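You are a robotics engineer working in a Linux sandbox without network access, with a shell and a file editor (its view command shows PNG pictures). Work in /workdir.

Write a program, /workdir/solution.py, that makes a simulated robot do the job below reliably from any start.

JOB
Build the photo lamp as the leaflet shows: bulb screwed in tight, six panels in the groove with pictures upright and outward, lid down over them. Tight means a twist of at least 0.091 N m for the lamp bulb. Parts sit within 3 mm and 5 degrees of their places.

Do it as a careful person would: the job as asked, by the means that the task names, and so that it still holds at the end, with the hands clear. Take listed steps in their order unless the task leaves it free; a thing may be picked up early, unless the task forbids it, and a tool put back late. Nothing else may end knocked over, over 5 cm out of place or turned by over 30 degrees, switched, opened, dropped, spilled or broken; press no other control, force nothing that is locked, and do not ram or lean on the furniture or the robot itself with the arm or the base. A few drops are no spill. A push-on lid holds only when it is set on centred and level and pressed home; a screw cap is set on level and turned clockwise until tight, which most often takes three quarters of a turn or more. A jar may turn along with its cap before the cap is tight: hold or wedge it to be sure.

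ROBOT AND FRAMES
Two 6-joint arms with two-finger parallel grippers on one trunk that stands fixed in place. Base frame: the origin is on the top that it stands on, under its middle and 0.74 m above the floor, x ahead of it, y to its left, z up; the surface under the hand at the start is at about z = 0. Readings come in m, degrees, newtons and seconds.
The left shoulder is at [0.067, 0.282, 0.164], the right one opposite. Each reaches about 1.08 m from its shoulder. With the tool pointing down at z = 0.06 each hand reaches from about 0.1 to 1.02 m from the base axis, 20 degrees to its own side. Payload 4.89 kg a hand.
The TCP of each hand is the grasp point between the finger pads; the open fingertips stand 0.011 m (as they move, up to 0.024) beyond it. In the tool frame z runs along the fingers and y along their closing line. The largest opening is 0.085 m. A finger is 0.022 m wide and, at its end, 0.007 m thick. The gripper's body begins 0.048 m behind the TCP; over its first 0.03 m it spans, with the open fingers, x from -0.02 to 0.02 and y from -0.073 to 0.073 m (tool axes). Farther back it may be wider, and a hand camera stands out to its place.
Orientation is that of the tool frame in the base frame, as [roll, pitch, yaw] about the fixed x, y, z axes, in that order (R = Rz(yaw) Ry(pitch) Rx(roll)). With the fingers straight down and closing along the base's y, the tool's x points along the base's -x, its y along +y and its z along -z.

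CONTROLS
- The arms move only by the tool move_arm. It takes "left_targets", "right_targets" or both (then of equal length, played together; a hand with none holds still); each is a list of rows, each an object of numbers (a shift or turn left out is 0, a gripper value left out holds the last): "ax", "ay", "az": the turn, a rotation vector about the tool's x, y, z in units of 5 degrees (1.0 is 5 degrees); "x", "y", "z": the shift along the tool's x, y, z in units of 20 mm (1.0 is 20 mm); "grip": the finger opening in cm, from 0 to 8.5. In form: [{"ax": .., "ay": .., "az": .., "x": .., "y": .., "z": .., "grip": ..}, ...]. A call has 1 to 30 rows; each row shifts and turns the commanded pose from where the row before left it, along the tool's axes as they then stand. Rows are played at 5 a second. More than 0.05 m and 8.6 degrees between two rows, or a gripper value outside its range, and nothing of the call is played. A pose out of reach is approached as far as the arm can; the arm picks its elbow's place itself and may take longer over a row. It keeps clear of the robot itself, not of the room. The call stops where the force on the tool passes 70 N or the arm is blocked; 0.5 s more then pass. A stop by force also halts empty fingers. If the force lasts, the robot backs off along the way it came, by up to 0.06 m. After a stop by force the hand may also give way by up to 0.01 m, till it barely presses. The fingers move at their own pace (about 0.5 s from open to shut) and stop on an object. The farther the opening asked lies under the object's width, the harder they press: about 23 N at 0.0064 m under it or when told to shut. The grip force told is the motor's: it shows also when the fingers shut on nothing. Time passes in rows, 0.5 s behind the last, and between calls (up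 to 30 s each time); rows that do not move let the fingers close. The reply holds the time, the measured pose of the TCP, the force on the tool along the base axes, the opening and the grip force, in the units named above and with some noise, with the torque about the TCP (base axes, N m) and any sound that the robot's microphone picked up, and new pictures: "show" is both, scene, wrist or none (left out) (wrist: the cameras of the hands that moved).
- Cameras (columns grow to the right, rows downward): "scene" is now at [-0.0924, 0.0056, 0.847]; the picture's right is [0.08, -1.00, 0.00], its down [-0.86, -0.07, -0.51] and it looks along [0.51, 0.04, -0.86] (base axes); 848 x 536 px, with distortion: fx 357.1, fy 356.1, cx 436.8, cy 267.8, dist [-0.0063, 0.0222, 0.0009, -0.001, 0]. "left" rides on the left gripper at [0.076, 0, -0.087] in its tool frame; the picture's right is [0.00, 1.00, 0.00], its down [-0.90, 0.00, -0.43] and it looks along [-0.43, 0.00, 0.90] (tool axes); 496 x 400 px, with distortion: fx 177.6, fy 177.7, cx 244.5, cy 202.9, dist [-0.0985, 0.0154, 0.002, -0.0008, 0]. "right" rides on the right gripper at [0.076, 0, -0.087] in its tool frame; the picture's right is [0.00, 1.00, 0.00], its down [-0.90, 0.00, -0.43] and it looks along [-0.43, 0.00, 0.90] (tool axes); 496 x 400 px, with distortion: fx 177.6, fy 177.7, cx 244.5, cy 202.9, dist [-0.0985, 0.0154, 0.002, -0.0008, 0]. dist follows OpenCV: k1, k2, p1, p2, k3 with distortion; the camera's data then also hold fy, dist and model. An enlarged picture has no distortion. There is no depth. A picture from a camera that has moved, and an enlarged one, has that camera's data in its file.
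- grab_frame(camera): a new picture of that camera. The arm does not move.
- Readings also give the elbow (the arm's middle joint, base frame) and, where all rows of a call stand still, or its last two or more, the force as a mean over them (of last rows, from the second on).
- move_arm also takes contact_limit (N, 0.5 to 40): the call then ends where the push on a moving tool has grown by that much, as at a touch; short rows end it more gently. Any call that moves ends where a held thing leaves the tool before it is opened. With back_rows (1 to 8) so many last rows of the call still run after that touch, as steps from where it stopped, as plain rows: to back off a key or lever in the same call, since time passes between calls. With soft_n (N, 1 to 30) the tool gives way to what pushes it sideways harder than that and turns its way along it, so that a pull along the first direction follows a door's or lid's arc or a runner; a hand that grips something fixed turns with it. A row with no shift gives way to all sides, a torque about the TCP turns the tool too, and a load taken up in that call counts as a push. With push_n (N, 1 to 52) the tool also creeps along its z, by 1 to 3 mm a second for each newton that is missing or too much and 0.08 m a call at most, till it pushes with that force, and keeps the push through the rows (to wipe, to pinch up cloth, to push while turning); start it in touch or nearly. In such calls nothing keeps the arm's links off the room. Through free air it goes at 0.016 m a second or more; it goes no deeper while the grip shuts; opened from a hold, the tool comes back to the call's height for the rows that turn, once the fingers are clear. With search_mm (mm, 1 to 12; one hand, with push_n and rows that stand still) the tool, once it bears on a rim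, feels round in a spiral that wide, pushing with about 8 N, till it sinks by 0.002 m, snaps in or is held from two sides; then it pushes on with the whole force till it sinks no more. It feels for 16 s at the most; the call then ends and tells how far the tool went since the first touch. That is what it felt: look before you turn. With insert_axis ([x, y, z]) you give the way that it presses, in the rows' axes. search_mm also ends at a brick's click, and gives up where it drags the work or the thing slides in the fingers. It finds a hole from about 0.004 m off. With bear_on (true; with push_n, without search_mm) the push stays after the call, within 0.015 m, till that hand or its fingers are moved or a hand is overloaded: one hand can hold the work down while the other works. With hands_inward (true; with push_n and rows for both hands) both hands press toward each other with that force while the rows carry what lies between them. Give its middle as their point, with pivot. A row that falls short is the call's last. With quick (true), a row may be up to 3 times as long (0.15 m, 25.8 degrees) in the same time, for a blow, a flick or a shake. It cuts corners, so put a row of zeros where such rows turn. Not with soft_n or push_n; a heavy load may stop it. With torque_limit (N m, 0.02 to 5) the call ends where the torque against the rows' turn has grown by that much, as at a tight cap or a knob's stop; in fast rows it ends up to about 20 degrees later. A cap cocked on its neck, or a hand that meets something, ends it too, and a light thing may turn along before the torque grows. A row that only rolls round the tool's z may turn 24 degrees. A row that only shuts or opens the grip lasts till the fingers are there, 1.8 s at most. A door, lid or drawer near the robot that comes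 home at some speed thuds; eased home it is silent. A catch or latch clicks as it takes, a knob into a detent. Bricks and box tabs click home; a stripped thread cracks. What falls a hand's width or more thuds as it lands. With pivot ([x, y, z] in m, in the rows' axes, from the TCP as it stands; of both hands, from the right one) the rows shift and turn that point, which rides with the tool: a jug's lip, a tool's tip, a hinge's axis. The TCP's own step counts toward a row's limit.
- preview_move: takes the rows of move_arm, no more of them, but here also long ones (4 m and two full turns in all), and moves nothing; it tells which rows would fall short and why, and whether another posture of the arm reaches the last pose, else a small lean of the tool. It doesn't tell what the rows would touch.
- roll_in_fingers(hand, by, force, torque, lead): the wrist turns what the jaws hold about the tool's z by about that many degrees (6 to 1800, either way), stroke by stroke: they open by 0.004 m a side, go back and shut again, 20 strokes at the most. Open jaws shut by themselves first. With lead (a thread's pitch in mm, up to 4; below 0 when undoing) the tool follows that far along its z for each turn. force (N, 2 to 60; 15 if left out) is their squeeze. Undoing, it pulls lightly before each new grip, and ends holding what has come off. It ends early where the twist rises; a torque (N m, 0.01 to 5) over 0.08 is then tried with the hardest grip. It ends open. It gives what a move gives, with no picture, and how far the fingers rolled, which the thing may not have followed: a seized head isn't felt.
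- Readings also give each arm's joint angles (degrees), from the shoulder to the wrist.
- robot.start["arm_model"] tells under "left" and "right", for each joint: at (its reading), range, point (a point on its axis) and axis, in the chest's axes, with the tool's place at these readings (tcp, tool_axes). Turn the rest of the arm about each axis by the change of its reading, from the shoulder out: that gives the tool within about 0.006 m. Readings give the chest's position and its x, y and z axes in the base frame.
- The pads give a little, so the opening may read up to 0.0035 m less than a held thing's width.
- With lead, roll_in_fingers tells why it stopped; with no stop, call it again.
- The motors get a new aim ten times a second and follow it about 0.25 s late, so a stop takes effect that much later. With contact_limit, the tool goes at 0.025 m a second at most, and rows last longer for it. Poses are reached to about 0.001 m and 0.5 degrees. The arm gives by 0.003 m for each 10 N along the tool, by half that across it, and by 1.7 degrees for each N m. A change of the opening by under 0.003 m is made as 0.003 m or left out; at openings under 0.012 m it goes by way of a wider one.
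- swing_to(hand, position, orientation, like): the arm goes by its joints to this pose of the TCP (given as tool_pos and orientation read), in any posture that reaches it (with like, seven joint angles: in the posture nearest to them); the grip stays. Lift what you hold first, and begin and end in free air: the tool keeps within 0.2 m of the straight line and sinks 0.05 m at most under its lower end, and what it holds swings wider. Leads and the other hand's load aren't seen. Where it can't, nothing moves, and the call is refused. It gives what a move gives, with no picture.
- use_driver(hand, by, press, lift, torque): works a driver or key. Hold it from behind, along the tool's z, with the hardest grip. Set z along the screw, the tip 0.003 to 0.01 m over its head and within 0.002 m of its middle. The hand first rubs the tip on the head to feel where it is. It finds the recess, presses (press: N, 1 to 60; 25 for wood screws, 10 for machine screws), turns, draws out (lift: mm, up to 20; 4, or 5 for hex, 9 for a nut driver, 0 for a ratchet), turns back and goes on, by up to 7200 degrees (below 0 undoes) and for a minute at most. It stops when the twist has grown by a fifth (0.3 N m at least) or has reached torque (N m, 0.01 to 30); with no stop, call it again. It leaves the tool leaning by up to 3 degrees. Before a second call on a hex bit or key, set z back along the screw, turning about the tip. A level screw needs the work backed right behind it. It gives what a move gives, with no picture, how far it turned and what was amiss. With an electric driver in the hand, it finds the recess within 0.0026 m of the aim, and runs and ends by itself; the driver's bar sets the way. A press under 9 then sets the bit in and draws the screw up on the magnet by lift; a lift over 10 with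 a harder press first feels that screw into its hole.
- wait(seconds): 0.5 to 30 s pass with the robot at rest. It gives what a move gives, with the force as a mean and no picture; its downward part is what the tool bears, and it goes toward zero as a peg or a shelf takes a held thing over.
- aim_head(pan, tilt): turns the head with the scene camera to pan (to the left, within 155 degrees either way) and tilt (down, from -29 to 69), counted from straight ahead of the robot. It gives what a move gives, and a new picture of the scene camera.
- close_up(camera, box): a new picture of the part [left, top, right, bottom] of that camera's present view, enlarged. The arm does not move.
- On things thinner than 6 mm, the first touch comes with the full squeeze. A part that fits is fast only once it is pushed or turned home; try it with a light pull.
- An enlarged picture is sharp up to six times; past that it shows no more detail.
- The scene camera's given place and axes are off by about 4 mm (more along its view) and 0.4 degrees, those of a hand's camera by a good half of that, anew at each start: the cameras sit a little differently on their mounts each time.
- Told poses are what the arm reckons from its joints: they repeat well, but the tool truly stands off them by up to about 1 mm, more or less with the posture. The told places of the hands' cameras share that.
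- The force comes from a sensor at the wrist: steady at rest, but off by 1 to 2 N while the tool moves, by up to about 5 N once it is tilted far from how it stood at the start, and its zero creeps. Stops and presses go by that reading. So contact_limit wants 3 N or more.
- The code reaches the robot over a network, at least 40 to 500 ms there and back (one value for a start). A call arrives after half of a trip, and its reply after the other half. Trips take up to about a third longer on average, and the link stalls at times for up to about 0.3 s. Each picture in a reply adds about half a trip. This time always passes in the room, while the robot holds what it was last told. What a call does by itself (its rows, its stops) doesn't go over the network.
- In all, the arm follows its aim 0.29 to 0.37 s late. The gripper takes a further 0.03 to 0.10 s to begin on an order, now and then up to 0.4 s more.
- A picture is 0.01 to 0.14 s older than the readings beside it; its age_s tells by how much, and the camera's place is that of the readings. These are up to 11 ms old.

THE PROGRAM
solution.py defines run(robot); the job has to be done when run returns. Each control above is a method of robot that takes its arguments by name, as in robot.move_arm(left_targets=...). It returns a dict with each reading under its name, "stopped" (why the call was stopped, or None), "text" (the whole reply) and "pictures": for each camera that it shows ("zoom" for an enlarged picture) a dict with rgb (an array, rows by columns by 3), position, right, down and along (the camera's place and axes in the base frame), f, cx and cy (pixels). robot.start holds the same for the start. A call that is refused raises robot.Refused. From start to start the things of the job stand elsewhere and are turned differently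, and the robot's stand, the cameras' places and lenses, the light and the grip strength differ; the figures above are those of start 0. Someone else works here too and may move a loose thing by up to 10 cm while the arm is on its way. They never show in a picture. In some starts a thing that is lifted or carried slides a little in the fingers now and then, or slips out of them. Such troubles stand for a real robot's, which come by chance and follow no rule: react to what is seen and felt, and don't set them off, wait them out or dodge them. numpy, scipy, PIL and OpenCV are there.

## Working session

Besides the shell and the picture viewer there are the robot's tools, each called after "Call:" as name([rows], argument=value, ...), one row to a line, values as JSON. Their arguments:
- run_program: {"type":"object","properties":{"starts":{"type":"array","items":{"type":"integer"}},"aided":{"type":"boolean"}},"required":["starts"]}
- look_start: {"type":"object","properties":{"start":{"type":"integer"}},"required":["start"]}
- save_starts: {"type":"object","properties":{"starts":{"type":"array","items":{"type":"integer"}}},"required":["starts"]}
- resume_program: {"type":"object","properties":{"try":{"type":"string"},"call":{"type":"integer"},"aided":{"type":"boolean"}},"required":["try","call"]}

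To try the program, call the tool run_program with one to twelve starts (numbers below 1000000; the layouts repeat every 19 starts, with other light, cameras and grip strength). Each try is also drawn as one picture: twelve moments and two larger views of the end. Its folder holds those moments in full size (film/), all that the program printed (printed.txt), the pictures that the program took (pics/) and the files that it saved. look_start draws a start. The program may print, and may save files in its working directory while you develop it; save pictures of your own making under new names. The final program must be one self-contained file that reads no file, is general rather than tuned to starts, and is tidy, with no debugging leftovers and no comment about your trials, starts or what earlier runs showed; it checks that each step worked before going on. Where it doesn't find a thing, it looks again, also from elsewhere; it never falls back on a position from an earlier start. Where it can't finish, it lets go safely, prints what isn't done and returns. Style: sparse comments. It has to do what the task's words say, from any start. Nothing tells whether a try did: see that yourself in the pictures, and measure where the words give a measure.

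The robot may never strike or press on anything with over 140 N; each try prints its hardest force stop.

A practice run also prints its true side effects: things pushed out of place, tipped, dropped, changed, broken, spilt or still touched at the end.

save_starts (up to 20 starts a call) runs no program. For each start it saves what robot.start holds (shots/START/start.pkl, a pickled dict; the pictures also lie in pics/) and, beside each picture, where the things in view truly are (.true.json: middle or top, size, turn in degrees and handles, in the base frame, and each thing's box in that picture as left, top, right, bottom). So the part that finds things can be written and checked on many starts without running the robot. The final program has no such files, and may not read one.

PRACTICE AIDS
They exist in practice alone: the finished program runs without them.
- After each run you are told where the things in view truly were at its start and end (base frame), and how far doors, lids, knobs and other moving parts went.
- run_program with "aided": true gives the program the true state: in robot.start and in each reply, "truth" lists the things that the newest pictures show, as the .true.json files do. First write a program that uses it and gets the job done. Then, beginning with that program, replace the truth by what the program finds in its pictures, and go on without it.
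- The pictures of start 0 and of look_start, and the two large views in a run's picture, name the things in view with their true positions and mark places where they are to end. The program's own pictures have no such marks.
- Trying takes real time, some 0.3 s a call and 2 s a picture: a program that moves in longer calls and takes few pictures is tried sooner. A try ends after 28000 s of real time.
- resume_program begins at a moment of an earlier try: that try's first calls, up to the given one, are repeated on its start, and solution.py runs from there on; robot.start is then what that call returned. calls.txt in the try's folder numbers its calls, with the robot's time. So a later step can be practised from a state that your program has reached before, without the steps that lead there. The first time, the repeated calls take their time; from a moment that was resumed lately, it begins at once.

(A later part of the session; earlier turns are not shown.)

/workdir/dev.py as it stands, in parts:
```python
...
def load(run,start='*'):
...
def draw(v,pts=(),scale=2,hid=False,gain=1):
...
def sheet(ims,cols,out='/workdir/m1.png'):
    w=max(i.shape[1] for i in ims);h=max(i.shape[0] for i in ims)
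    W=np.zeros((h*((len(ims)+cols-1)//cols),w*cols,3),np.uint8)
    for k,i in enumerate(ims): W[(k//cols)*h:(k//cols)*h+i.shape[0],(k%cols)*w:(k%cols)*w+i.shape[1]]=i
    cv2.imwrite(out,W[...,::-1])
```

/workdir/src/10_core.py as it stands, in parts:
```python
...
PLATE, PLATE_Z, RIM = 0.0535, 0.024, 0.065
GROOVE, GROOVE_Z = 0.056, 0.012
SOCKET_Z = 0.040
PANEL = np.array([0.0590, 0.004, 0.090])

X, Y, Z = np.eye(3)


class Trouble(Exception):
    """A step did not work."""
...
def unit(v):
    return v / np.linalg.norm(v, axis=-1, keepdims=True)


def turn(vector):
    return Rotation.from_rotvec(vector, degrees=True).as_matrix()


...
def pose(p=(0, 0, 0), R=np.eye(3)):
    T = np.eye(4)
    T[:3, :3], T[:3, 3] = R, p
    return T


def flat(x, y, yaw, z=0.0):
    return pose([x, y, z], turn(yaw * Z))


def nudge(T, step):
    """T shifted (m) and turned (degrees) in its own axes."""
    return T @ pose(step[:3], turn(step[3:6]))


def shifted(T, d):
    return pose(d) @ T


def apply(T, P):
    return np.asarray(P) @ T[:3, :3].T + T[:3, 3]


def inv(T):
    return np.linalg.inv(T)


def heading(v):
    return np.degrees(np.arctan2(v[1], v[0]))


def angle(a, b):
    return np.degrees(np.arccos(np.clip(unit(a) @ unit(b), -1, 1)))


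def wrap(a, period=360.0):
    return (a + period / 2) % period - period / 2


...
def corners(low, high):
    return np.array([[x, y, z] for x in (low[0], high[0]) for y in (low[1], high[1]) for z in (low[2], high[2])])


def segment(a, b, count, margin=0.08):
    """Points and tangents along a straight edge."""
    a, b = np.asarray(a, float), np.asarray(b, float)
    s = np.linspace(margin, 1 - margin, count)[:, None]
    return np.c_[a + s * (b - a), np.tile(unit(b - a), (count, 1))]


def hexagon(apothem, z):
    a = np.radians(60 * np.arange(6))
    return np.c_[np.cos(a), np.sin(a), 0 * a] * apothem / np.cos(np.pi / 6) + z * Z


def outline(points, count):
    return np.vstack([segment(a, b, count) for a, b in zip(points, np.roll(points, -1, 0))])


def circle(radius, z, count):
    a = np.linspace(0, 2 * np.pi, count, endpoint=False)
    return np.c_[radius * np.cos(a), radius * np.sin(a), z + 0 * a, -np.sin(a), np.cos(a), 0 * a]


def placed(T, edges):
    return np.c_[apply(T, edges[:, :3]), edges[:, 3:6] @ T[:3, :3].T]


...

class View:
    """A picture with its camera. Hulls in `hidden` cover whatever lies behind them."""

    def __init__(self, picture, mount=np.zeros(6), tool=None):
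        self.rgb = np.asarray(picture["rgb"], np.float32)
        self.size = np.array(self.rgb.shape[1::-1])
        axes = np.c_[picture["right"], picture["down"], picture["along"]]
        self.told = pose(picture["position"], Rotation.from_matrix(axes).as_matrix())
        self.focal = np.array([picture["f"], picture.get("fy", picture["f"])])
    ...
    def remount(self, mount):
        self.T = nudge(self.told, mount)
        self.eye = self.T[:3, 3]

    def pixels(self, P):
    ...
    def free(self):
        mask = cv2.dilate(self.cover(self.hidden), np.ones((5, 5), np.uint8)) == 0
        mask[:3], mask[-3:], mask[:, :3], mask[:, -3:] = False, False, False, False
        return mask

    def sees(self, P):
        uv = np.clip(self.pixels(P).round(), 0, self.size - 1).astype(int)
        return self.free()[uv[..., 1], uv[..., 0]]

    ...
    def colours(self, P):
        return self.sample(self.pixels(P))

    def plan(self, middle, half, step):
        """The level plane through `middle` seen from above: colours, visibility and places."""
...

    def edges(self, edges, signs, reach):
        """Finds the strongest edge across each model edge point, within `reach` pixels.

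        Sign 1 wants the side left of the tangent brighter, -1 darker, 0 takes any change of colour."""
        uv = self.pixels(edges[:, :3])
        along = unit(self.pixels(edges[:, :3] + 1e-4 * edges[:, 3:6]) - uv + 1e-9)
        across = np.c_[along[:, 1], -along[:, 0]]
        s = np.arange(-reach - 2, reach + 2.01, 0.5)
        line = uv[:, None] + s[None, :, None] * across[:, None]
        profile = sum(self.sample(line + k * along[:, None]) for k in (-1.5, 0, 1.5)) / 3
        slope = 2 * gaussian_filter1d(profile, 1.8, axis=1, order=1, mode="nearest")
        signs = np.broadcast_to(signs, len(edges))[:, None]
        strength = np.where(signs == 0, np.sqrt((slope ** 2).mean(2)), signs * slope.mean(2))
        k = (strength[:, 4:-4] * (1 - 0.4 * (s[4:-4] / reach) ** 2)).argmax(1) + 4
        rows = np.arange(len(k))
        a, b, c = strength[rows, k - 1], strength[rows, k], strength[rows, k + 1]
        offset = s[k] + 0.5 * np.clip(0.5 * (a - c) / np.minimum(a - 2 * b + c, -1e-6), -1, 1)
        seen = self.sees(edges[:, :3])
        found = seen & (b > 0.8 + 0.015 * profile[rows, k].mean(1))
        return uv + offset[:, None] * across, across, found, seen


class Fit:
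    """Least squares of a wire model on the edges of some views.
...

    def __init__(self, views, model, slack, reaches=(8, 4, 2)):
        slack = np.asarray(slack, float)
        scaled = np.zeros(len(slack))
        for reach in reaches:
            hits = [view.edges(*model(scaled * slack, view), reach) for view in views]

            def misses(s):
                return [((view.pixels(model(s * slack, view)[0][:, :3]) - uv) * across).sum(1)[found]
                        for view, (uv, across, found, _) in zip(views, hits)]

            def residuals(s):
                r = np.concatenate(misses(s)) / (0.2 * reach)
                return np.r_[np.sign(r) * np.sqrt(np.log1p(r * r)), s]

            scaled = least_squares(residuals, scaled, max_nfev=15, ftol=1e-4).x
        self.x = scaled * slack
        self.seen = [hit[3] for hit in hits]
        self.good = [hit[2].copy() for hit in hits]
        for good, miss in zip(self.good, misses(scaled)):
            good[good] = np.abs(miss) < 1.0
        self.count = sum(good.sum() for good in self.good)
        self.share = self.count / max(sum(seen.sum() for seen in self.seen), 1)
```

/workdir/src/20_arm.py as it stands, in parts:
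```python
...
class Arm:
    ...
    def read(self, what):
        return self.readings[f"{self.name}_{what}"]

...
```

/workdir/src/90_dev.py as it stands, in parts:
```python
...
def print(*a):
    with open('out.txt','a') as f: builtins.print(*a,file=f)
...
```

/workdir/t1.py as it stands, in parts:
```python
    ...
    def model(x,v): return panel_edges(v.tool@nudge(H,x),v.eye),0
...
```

View /workdir/m1.png

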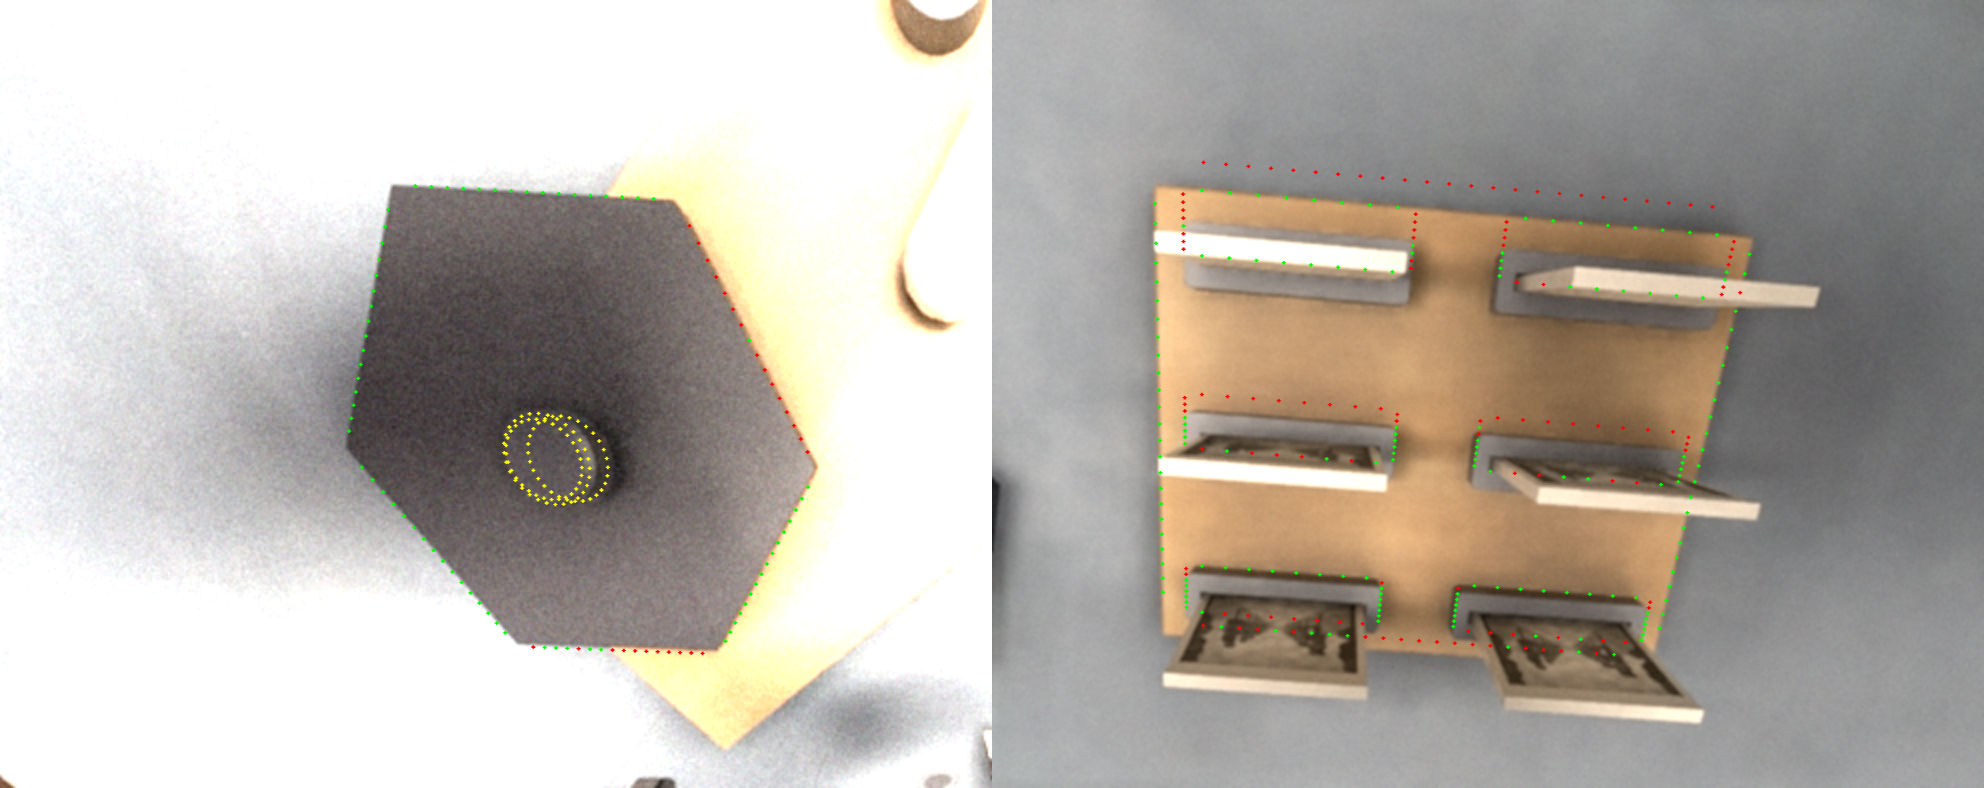

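View /workdir/m2.png

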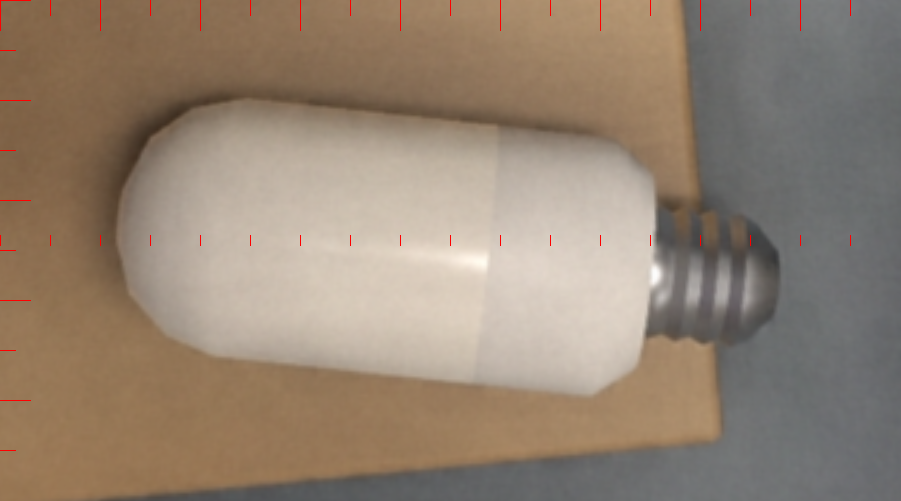

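```bash
cd /workdir
cat > t2.py <<'EOF'
from dev import *
ims=[]
for v,c,yaw in ((load(5)[5],[.193,.226],-2),(load(8,12)[2],None,0)):
  if c is None:
    t=pickle.load(open(f'runs/008_start12/truth.pkl','rb'))['panel board'];print(t);c=t['centre'];yaw=t['yaw']+90
  for z in (.023,):
    a,b=np.meshgrid(np.arange(-.09,.09,.0002),np.arange(-.11,.11,.0002)/1)
    uv=v.pixels(apply(flat(c[0],c[1],yaw),np.stack([a,b,0*a+z],-1))).astype(np.float32)
    im=np.clip(cv2.remap(v.rgb,uv[...,0],uv[...,1],cv2.INTER_LINEAR)*1.6,0,255).astype(np.uint8)[:600]
    im=np.ascontiguousarray(im)
    for k in range(0,900,50):
        for j in range(0,600,50): cv2.circle(im,(k,j),2,(255,0,0) if k!=450 else (0,255,0),-1)
    ims.append(im)
sheet(ims,2)
EOF
python3 t2.py
```

```text
{'name': 'panel board', 'centre': [0.289, 0.223, 0.012], 'size': [0.196, 0.15, 0.023], 'yaw': -94.0, 'tilt': 0, 'foot_top_z': [0.0, 0.023]}
```

View /workdir/m1.png

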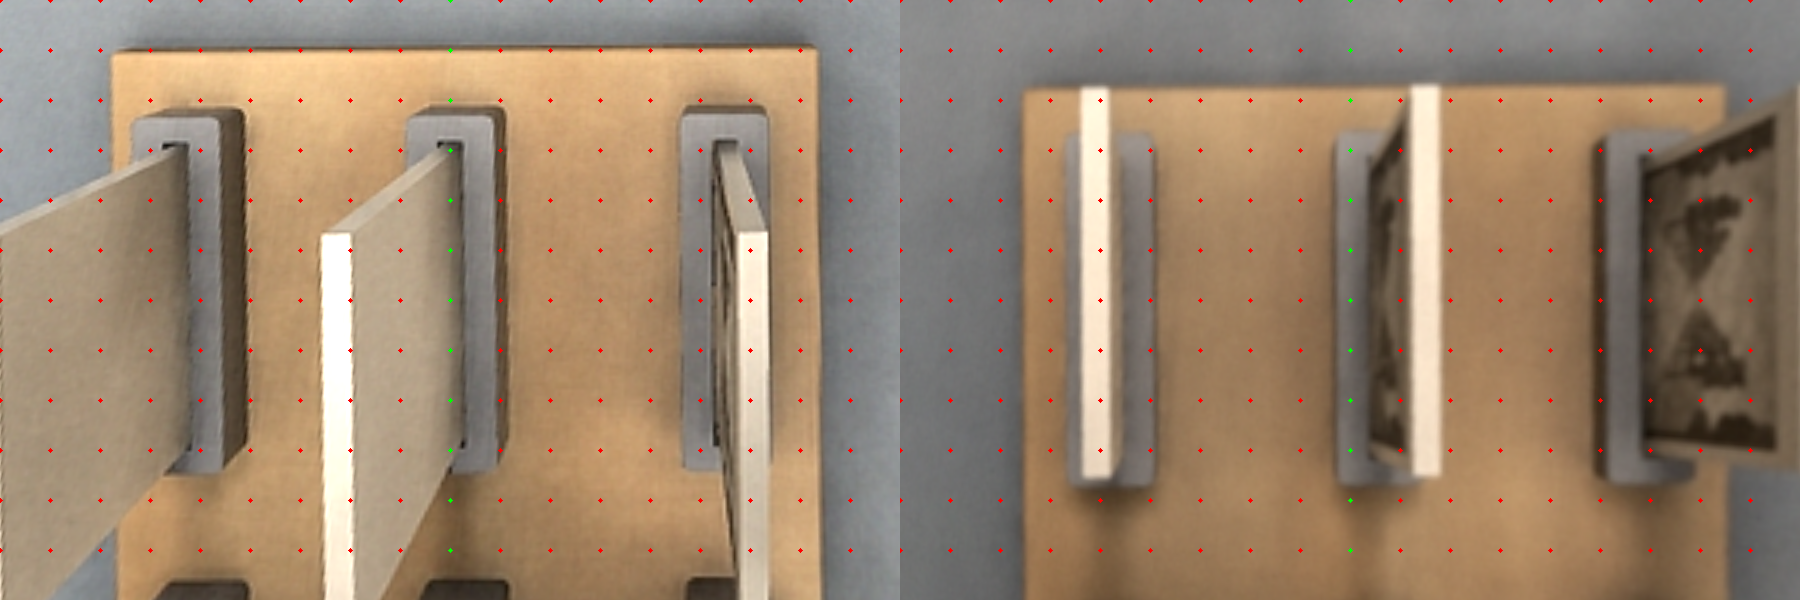

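```bash
cd /workdir
python3 - <<'EOF'
s=open('src/10_core.py').read()
s=s.replace('''PANEL = np.array([0.0590, 0.004, 0.090])
''','''PANEL = np.array([0.0590, 0.004, 0.090])
BOARD_Z, HOLDER_Z = 0.009, 0.023
HOLDERS = [np.array([x, y, 0.0]) for y in (-0.05, 0.05) for x in (0.055, 0.0, -0.055)]
BULB_R, BULB_LENGTH, COLLAR, DOME, PITCH = 0.013, 0.066, 0.018, 0.053, 0.0028
LID_TOP, KNOB_TOP, KNOB_R = 0.012, 0.034, 0.0125
''')
s=s.replace('''def placed(T, edges):''','''def rectangle(a, b, z):
    return np.array([[a, b, z], [-a, b, z], [-a, -b, z], [a, -b, z]])


def grid(*ranges):
    return np.stack(np.meshgrid(*ranges, indexing="ij"), -1).reshape(-1, len(ranges))


def steps(limit, step):
    count = int(round(limit / step))
    return step * np.arange(-count, count + 1)


def placed(T, edges):''')
s=s.replace('''    def edges(self, edges, signs, reach):''','''    def best_shift(self, shapes, shifts, channel, blur):
        """Tries each wire shape at each shift on the gradient of a channel: (score, shape's index, shift)."""
        field = slopes(channel(self.rgb), blur, 0.03 / blur) * self.free()[..., None]
        best = (-1.0, 0, shifts[0])
        for k, edges in enumerate(shapes):
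            P = edges[None, :, :3] + shifts[:, None]
            uv = self.pixels(P)
            along = unit(self.pixels(P + 1e-4 * edges[:, 3:6]) - uv + 1e-9)
            u, v = np.moveaxis(np.clip(uv.round(), 0, self.size - 1).astype(int), -1, 0)
            score = (field[v, u, 0] * along[..., 1] - field[v, u, 1] * along[..., 0]).mean(1)
            if score.max() > best[0]:
                best = (score.max(), k, shifts[score.argmax()])
        return best

    def edges(self, edges, signs, reach):''')
s=s.replace('''class View:''','''def brightness(rgb):
    return np.log(rgb.mean(-1) + 8)


def darkness(rgb):
    return -brightness(rgb)


def whiteness(rgb):
    return np.log(rgb[..., 2] + 8)


def woodiness(rgb):
    return np.log((rgb[..., 0] + 8) / (rgb[..., 2] + 8))


def slopes(image, blur, knee):
    """The gradient, with lengths that level off at 1 beyond `knee`."""
    image = cv2.GaussianBlur(image.astype(np.float32), (0, 0), blur)
    g = np.dstack([cv2.Sobel(image, cv2.CV_32F, 1, 0), cv2.Sobel(image, cv2.CV_32F, 0, 1)]) / 8
    return g / (np.linalg.norm(g, axis=2, keepdims=True) + knee)


class View:''')
open('src/10_core.py','w').write(s)
EOF
cat > src/30_see.py <<'EOF'
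# ---------------------------------------------------------------- finding the parts

BENCH = np.array([0.33, -0.08, 0.0]), np.array([0.30, 0.66])


def peaks(score, count, radius):
    score = score.copy()
    for _ in range(count):
        i, j = np.unravel_index(score.argmax(), score.shape)
        yield i, j
        cv2.circle(score, (int(j), int(i)), int(radius), -9.0, -1)


def vote(view, channel, edges, z, period, count=3, area=BENCH, step=0.002):
    """The best places (score, pose) for a level outline whose left side is high in the channel."""
    rgb, seen, P = view.plan(area[0] * [1, 1, 0] + z * Z, area[1], step)
    field = slopes(channel(rgb), 1.0, 0.03) * seen[..., None]
    half = int(np.linalg.norm(edges[:, :2], axis=1).max() / step) + 2
    yaws = np.arange(0, period, 3.0)
    best, which = np.full(seen.shape, -9, np.float32), np.zeros(seen.shape)
    for yaw in yaws:
        e = placed(flat(0, 0, yaw), edges)
        j, i = (e[:, :2] / step + half).round().astype(int).T
        score = 0
        for k, weights in enumerate((-e[:, 4], e[:, 3])):
            kernel = np.zeros((2 * half + 1,) * 2, np.float32)
            np.add.at(kernel, (i, j), weights / len(e))
            score = score + cv2.filter2D(field[..., k], -1, kernel, borderType=cv2.BORDER_CONSTANT)
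        which[score > best] = yaw
        best = np.maximum(best, score)
    return [(best[i, j], flat(*P[i, j, :2], which[i, j])) for i, j in peaks(best, count, 0.04 / step)]


def slid(T, x):
    return nudge(T, [x[0], x[1], 0, 0, 0, x[2]])


def same_way(T, like, period):
    """T turned by a multiple of its symmetry to lie closest to `like`."""
    off = heading(T[:3, :3].T @ like[:3, 0])
    return T @ flat(0, 0, off - wrap(off, period))


# The base: origin on the bench, x towards a corner.

PLATE_EDGES = outline(hexagon(PLATE, PLATE_Z), 20)
RIM_EDGES = outline(hexagon(RIM, PLATE_Z)[::-1], 10)


def base_hull(B, top=PLATE_Z):
    return apply(B, np.vstack([hexagon(RIM + 0.002, 0), hexagon(RIM + 0.002, top)]))


def groove(B, face):
    """Where a panel's foot belongs; y points outward."""
    return B @ flat(0, 0, 30 + 60 * face) @ flat(GROOVE, 0, -90, GROOVE_Z)


def fit_base(view, B, slack=(0.004, 0.004, 3), reaches=(8, 4, 2)):
    fit = Fit([view], lambda x, _: (placed(slid(B, x), PLATE_EDGES), 1), slack, reaches)
    return slid(B, fit.x), fit


def find_base(view, area=BENCH):
    for score, B in vote(view, brightness, np.vstack([PLATE_EDGES, RIM_EDGES]), PLATE_Z, 60, area=area):
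        B, fit = fit_base(view, B, reaches=(max(3, view.focal[0] / 60), 3, 2))
        if score > 0.4 and fit.share > 0.7 and fit.count > 50:
            return B
    return None


def calibrate(views, bases):
    """The camera's true seat on the hand, from views of the base: (mount, base, miss in pixels)."""
    tips = hexagon(PLATE, PLATE_Z)
    seen = []
    for view, B in zip(views, bases):
        B = same_way(B, bases[0], 60)
        fit = Fit([view], lambda x, _: (placed(nudge(B, x), PLATE_EDGES), 1), [0.005] * 3 + [3] * 3, (5, 3, 2))
        seen.append(view.pixels(apply(nudge(B, fit.x), tips)))
    scale = np.array([0.003] * 3 + [0.5] * 3 + [0.02, 0.02, 5])

    def residuals(s):
        x = s * scale
        for view in views:
            view.remount(x[:6])
        P = apply(slid(bases[0], x[6:]), tips)
        return np.r_[np.concatenate([(view.pixels(P) - uv).ravel() for view, uv in zip(views, seen)]) / 0.4, s]

    s = least_squares(residuals, np.zeros(9)).x
    miss = 0.4 * np.sqrt(np.mean(residuals(s)[:-9] ** 2))
    return s[:6] * scale[:6], slid(bases[0], s[6:] * scale[6:]), miss


def switch_face(views, B):
    """The side of the base that bears the red switch."""
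    patch = grid(steps(0.006, 0.001), [0.0095, 0.011], np.arange(-0.006, 0.006, 0.001))
    redness = np.zeros(6)
    for face in range(6):
        P = apply(groove(B, face), patch)
        for view in views:
            r, g, b = view.colours(P).T + 6
            redness[face] = max(redness[face], np.percentile(np.log(r / np.maximum(g, b)) * view.sees(P), 85))
    return int(redness.argmax())


# The panel board: origin on the bench, x across the panels.

BOARD_EDGES = outline(rectangle(0.075, 0.098, BOARD_Z), 30)
HOLDER_EDGES = np.vstack([segment(h + [x, y, HOLDER_Z], h + [x, -y, HOLDER_Z], 14)
                          for h in HOLDERS for x, y in ((0.0088, 0.0355), (-0.0088, -0.0355))])


def board_hull(D):
    return apply(D, corners([-0.075, -0.098, 0], [0.075, 0.098, 0.1]))


def holder(D, k):
    """The foot of the panel in holder k; y points to the board's front."""
    return D @ flat(*HOLDERS[k][:2], 90, BOARD_Z)


def fit_board(view, D, slack=(0.005, 0.005, 3)):
    reach = max(3, 0.005 * view.focal[0] / np.linalg.norm(view.eye - D[:3, 3]))
    fit = Fit([view], lambda x, _: (placed(slid(D, x), BOARD_EDGES), 0), slack, (reach, 4, 2), woodiness)
    return slid(D, fit.x), fit


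def find_board(view, area=BENCH):
    holders = HOLDER_EDGES - np.r_[(HOLDER_Z - BOARD_Z) * Z, 0, 0, 0]
    for score, D in vote(view, woodiness, np.vstack([BOARD_EDGES, holders]), BOARD_Z + 0.004, 180, area=area):
        D, fit = fit_board(view, same_way(D, np.eye(4), 180))
        if score > 0.25 and fit.share > 0.5:
            return D
    return None


# A panel: origin at the middle of its foot, z up, y through the picture.

def panel_hull(T, margin=0.0005):
    return apply(T, corners(-PANEL * [0.5, 0.5, 0] - margin, PANEL * [0.5, 0.5, 1] + margin))


# The lid: origin at the middle of its lower edge, x towards a corner.

LID_EDGES = outline(hexagon(RIM, LID_TOP), 16)


def lid_hull(T):
    return apply(T, np.vstack([hexagon(RIM + 0.001, 0), hexagon(RIM + 0.001, LID_TOP), KNOB_TOP * Z]))


def lid_outline(T, eye):
    """Its silhouette: the lower edge of each side that faces the eye, else the upper one."""
    eye = apply(inv(T), eye)
    outward = np.cross(LID_EDGES[:, 3:6], Z)
    edges = LID_EDGES.copy()
    edges[outward @ eye > RIM, 2] = 0
    return edges


def fit_lid(views, T, slack=(0.005, 0.005, 0.005, 6, 6, 3), reaches=(12, 6, 3, 2)):
    shapes = {id(view): np.vstack([lid_outline(T, view.eye), circle(0.011, KNOB_TOP, 24)]) for view in views}
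    signs = np.r_[-np.ones(len(LID_EDGES)), np.zeros(24)]
    fit = Fit(views, lambda x, view: (placed(nudge(T, x), shapes[id(view)]), signs), slack, reaches)
    return nudge(T, fit.x), fit


def find_lids(view, z=BOARD_Z, area=BENCH):
    """Places of dark hexagons of the lid's size, best first."""
    found = []
    inside = np.vstack([hexagon(r, LID_TOP) for r in (0.02, 0.03, 0.04, 0.05)])
    for score, T in vote(view, darkness, LID_EDGES, z + LID_TOP, 60, 4, area):
        T = shifted(T, z * Z)
        contrast = np.median(brightness(view.colours(apply(T, outline(hexagon(RIM + 0.015, LID_TOP), 6)[:, :3]))))
        contrast -= np.percentile(brightness(view.colours(apply(T, inside))), 70)
        if score > 0.3 and contrast > 0.15:
            found.append(T)
    return found


# The bulb: origin at the tip of its thread, z towards the dome.

def bulb_hull(T):
    rings = ((0.004, 0), (0.0135, 0.015), (0.0135, 0.058), (0.007, BULB_LENGTH + 0.001))
    return apply(T, np.vstack([circle(r, z, 12)[:, :3] for r, z in rings]))


def bulb_outline(T, eye):
    """Its silhouette in its own axes, running anticlockwise as the eye sees it."""
    eye = apply(inv(T), eye)
    near = np.hypot(*eye[:2])
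    facing = flat(0, 0, heading(eye))
    edge = np.arccos(min(BULB_R / max(near, 1e-6), 0.9))
    x, y = BULB_R * np.cos(edge), BULB_R * np.sin(edge)
    parts = [segment([x, y, COLLAR], [x, y, DOME], 16), segment([x, -y, DOME], [x, -y, COLLAR], 16)]

    sight = np.array([near, 0, eye[2] - DOME])
    toward, sine = unit(sight), BULB_R / np.linalg.norm(sight)
    up = np.cross(toward, Y)
    a = np.linspace(0.15, np.pi - 0.15, 20)[:, None]
    rim = 0.985 * BULB_R * (sine * toward + np.sqrt(1 - sine ** 2) * (np.cos(a) * Y + np.sin(a) * up))
    parts.append(np.c_[DOME * Z + rim, np.cos(a) * up - np.sin(a) * Y])

    slant = np.degrees(np.arctan2(near, eye[2] - COLLAR))
    radius, z, side = (BULB_R, COLLAR, 1) if slant < 35 else (0.0095, 0.013, 1 if slant < 90 else -1)
    a = np.linspace(-1.0, 1.0, 10)
    parts.append(np.c_[side * radius * np.cos(a), radius * np.sin(a), z + 0 * a, -side * np.sin(a), np.cos(a), 0 * a])
    return placed(facing, np.vstack(parts))


def fit_bulb(views, T, slack, reaches=(8, 4, 2)):
    """slack is for shifts along and turns about the bulb's axes; the turns are about its middle."""
    def moved(x):
        return nudge(T @ pose(0.035 * Z), np.r_[x, 0]) @ pose(-0.035 * Z)

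    shapes = {id(view): bulb_outline(T, view.eye) for view in views}
    fit = Fit(views, lambda x, view: (placed(moved(x), shapes[id(view)]), 0), slack, reaches)
    return moved(fit.x), fit


def lying_bulb(middle, yaw):
    """x points down, z along the heading yaw."""
    axis = turn(yaw * Z) @ X
    return pose(middle - 0.04 * axis, np.c_[-Z, np.cross(axis, -Z), axis])


def white_spots(view, count=5):
    """Middles of white patches about as wide as the bulb, clearest first."""
    step = 0.002
    rgb, seen, P = view.plan(BENCH[0] + (BOARD_Z + BULB_R) * Z, BENCH[1], step)
    white = whiteness(rgb)
    small, large = (cv2.morphologyEx(white, cv2.MORPH_OPEN, cv2.getStructuringElement(cv2.MORPH_ELLIPSE, (k, k)))
                    for k in (9, 23))
    score = cv2.GaussianBlur((small - large) * (small - np.median(white[seen]) > 0) * seen, (0, 0), 4)
    return [P[i, j] for i, j in peaks(score, count, 0.045 / step) if score[i, j] > 0.06]


def find_bulb(view, spot, spread=0.018):
    """The bulb near a spot of the picture, lying or standing in its ring: (score, pose), or None."""
    def at(z):
        return view.eye + (spot - view.eye) * (z - view.eye[2]) / (spot[2] - view.eye[2])

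    shifts = grid(steps(spread, 0.002), steps(spread, 0.002), [0.0])
    blur = max(1.0, 0.0012 * view.focal[0] / np.linalg.norm(spot - view.eye))
    lying = [lying_bulb(at(BOARD_Z + BULB_R), yaw) for yaw in range(0, 360, 10)]
    first = lying[view.best_shift([placed(T, bulb_outline(T, view.eye)) for T in lying], shifts, whiteness, blur)[1]]
    middle, yaw = apply(first, 0.04 * Z), heading(first[:3, 2])
    guesses = [(lying_bulb(middle, yaw + flip), [0.004, 0.004, 0.004, 8, 1]) for flip in (0, 180)]
    guesses.append((pose(at(0.05) - 0.04 * Z), [0.004, 0.004, 0.001, 2, 2]))
    results = []
    for T, slack in guesses:
        shape = placed(T, bulb_outline(T, view.eye))
        T = shifted(T, view.best_shift([shape], shifts, whiteness, blur)[2])
        T, fit = fit_bulb([view], T, slack, (3 * blur, 1.5 * blur, 2))
        score = view.best_shift([placed(T, bulb_outline(T, view.eye))], np.zeros((1, 3)), whiteness, 1.5)[0]
        body, thread = (np.median(brightness(view.colours(apply(T, grid(steps(0.003, 0.003), steps(0.003, 0.003), z)))))
                        for z in ([0.03, 0.04, 0.05], [0.003, 0.005, 0.007]))
        if T[2, 2] < 0.7:
            score += 0.3 * np.clip(body - thread - 0.35, -1, 0)
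        results.append((score * (0.5 + 0.5 * fit.share), T))
    return max(results, key=lambda result: result[0])


def find_leaflet(view):
    """Points on the leaflet's face, from where its foot meets the bench."""
    rgb, seen, P = view.plan(*BENCH, 0.004)
    light = brightness(rgb)
    tint = woodiness(rgb)
    paper = seen & (light > np.median(light[seen]) + 0.25) & (tint < np.median(tint[seen]) + 0.45)
    paper = cv2.morphologyEx(paper.astype(np.uint8), cv2.MORPH_CLOSE, np.ones((3, 3), np.uint8))
    count, labels, stats, _ = cv2.connectedComponentsWithStats(paper)
    wide = [k for k in range(1, count) if stats[k, cv2.CC_STAT_HEIGHT] * 0.004 > 0.3]
    if not wide:
        return np.zeros((0, 3))
    sheet = labels == max(wide, key=lambda k: stats[k, cv2.CC_STAT_AREA])
    foot = np.array([P[i, sheet[i].argmax()] for i in range(0, len(sheet), 5) if sheet[i].any()])
    return np.vstack([foot + [0.35 * z, 0, z] for z in np.arange(0, 0.27, 0.03)])


EOF
python3 - <<'EOF'
s=open('/workdir/src/10_core.py').read()
s=s.replace("def edges(self, edges, signs, reach):","def edges(self, edges, signs, reach, channel=None):")
s=s.replace("""        slope = 2 * gaussian""","""        if channel is not None:
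            profile = 100 * channel(profile)[..., None]
        slope = 2 * gaussian""")
s=s.replace("def __init__(self, views, model, slack, reaches=(8, 4, 2)):","def __init__(self, views, model, slack, reaches=(8, 4, 2), channel=None):")
s=s.replace("view.edges(*model(scaled * slack, view), reach)","view.edges(*model(scaled * slack, view), reach, channel)")
open('/workdir/src/10_core.py','w').write(s)
s=open('/workdir/src/30_see.py').read()
s=s.replace("(placed(slid(D, x), BOARD_EDGES), 0), slack","(placed(slid(D, x), BOARD_EDGES), 1), slack")
open('/workdir/src/30_see.py','w').write(s)
EOF
cat > t3.py <<'EOF'
from dev import *
import time
ims=[]
def e(T,t,per): return 'none' if T is None else f"{(T[:2,3]-t['centre'][:2])*1000} {wrap(heading(T[:3,0])-t['yaw'],per):.1f}"
np.set_printoptions(precision=1)
for r,s in [(7,17)]+[(8,s) for s in (0,1,4,8,12,18)]:
    V=load(r,s);t=pickle.load(open(f'runs/{r:03d}_start{s}/truth.pkl','rb'));t0=time.time()
    print('start',s,'base',e(find_base(V[0]),t['photo lamp base'],60),e(find_base(V[1]),t['photo lamp base'],60),'board',e(find_board(V[0]),t['panel board'],90),e(find_board(V[1]),t['panel board'],90),e(find_board(V[2]),t['panel board'],90))
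    lids=find_lids(V[1]);print('  lid',[e(T,t['photo lamp lid'],60) for T in lids],end=' ')
    T,f=fit_lid(V[4:6],find_lids(V[4])[0]);print(e(T,t['photo lamp lid'],60),round(T[2,3],4),round(angle(T[:3,2],Z),1),t['photo lamp lid']['tilt'],round(f.share,2))
    c=np.array(t['lamp bulb']['centre']);sp=white_spots(V[1])
    print('  spots',[(round(np.linalg.norm((p-c)[:2])*1000),round(find_bulb(V[1],p)[0],2)) for p in sp],end=' ')
    sc,T=find_bulb(V[3],c+[.005,.005,0]);print(round(sc,2),(apply(T,.033*Z)-c)*1000,T[:3,2].round(2),round(wrap(heading(T[:3,2])-t['lamp bulb']['yaw'],90),1),round(time.time()-t0,1))
    F=find_leaflet(V[1])
    ims+=[draw(V[3],[(placed(T,bulb_outline(T,V[3].eye)),(0,255,0))],1),draw(V[1],[(F,(255,0,0))],1)]
sheet(ims[:12],4)
EOF
python3 t3.py
```

```text
start 17 base [-3.4 -2. ] -0.2 [-2.1 -3.8] -0.9 board [-3.3 -2.1] -0.3 [-0.6 -7.2] -0.2 [-1.9 -0.9] 0.1
  lid ['[-4. -4.] -1.0', '[274. 102.] -10.0', '[-152.  -66.] 2.0'] Traceback (most recent call last):
  File "/workdir/t3.py", line 10, in <module>
    T,f=fit_lid(V[4:6],find_lids(V[4])[0]);print(e(T,t['photo lamp lid'],60),round(T[2,3],4),round(angle(T[:3,2],Z),1),t['photo lamp lid']['tilt'],round(f.share,2))
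                       ~~~~~~~~~~~~~~~^^^
IndexError: list index out of range
```

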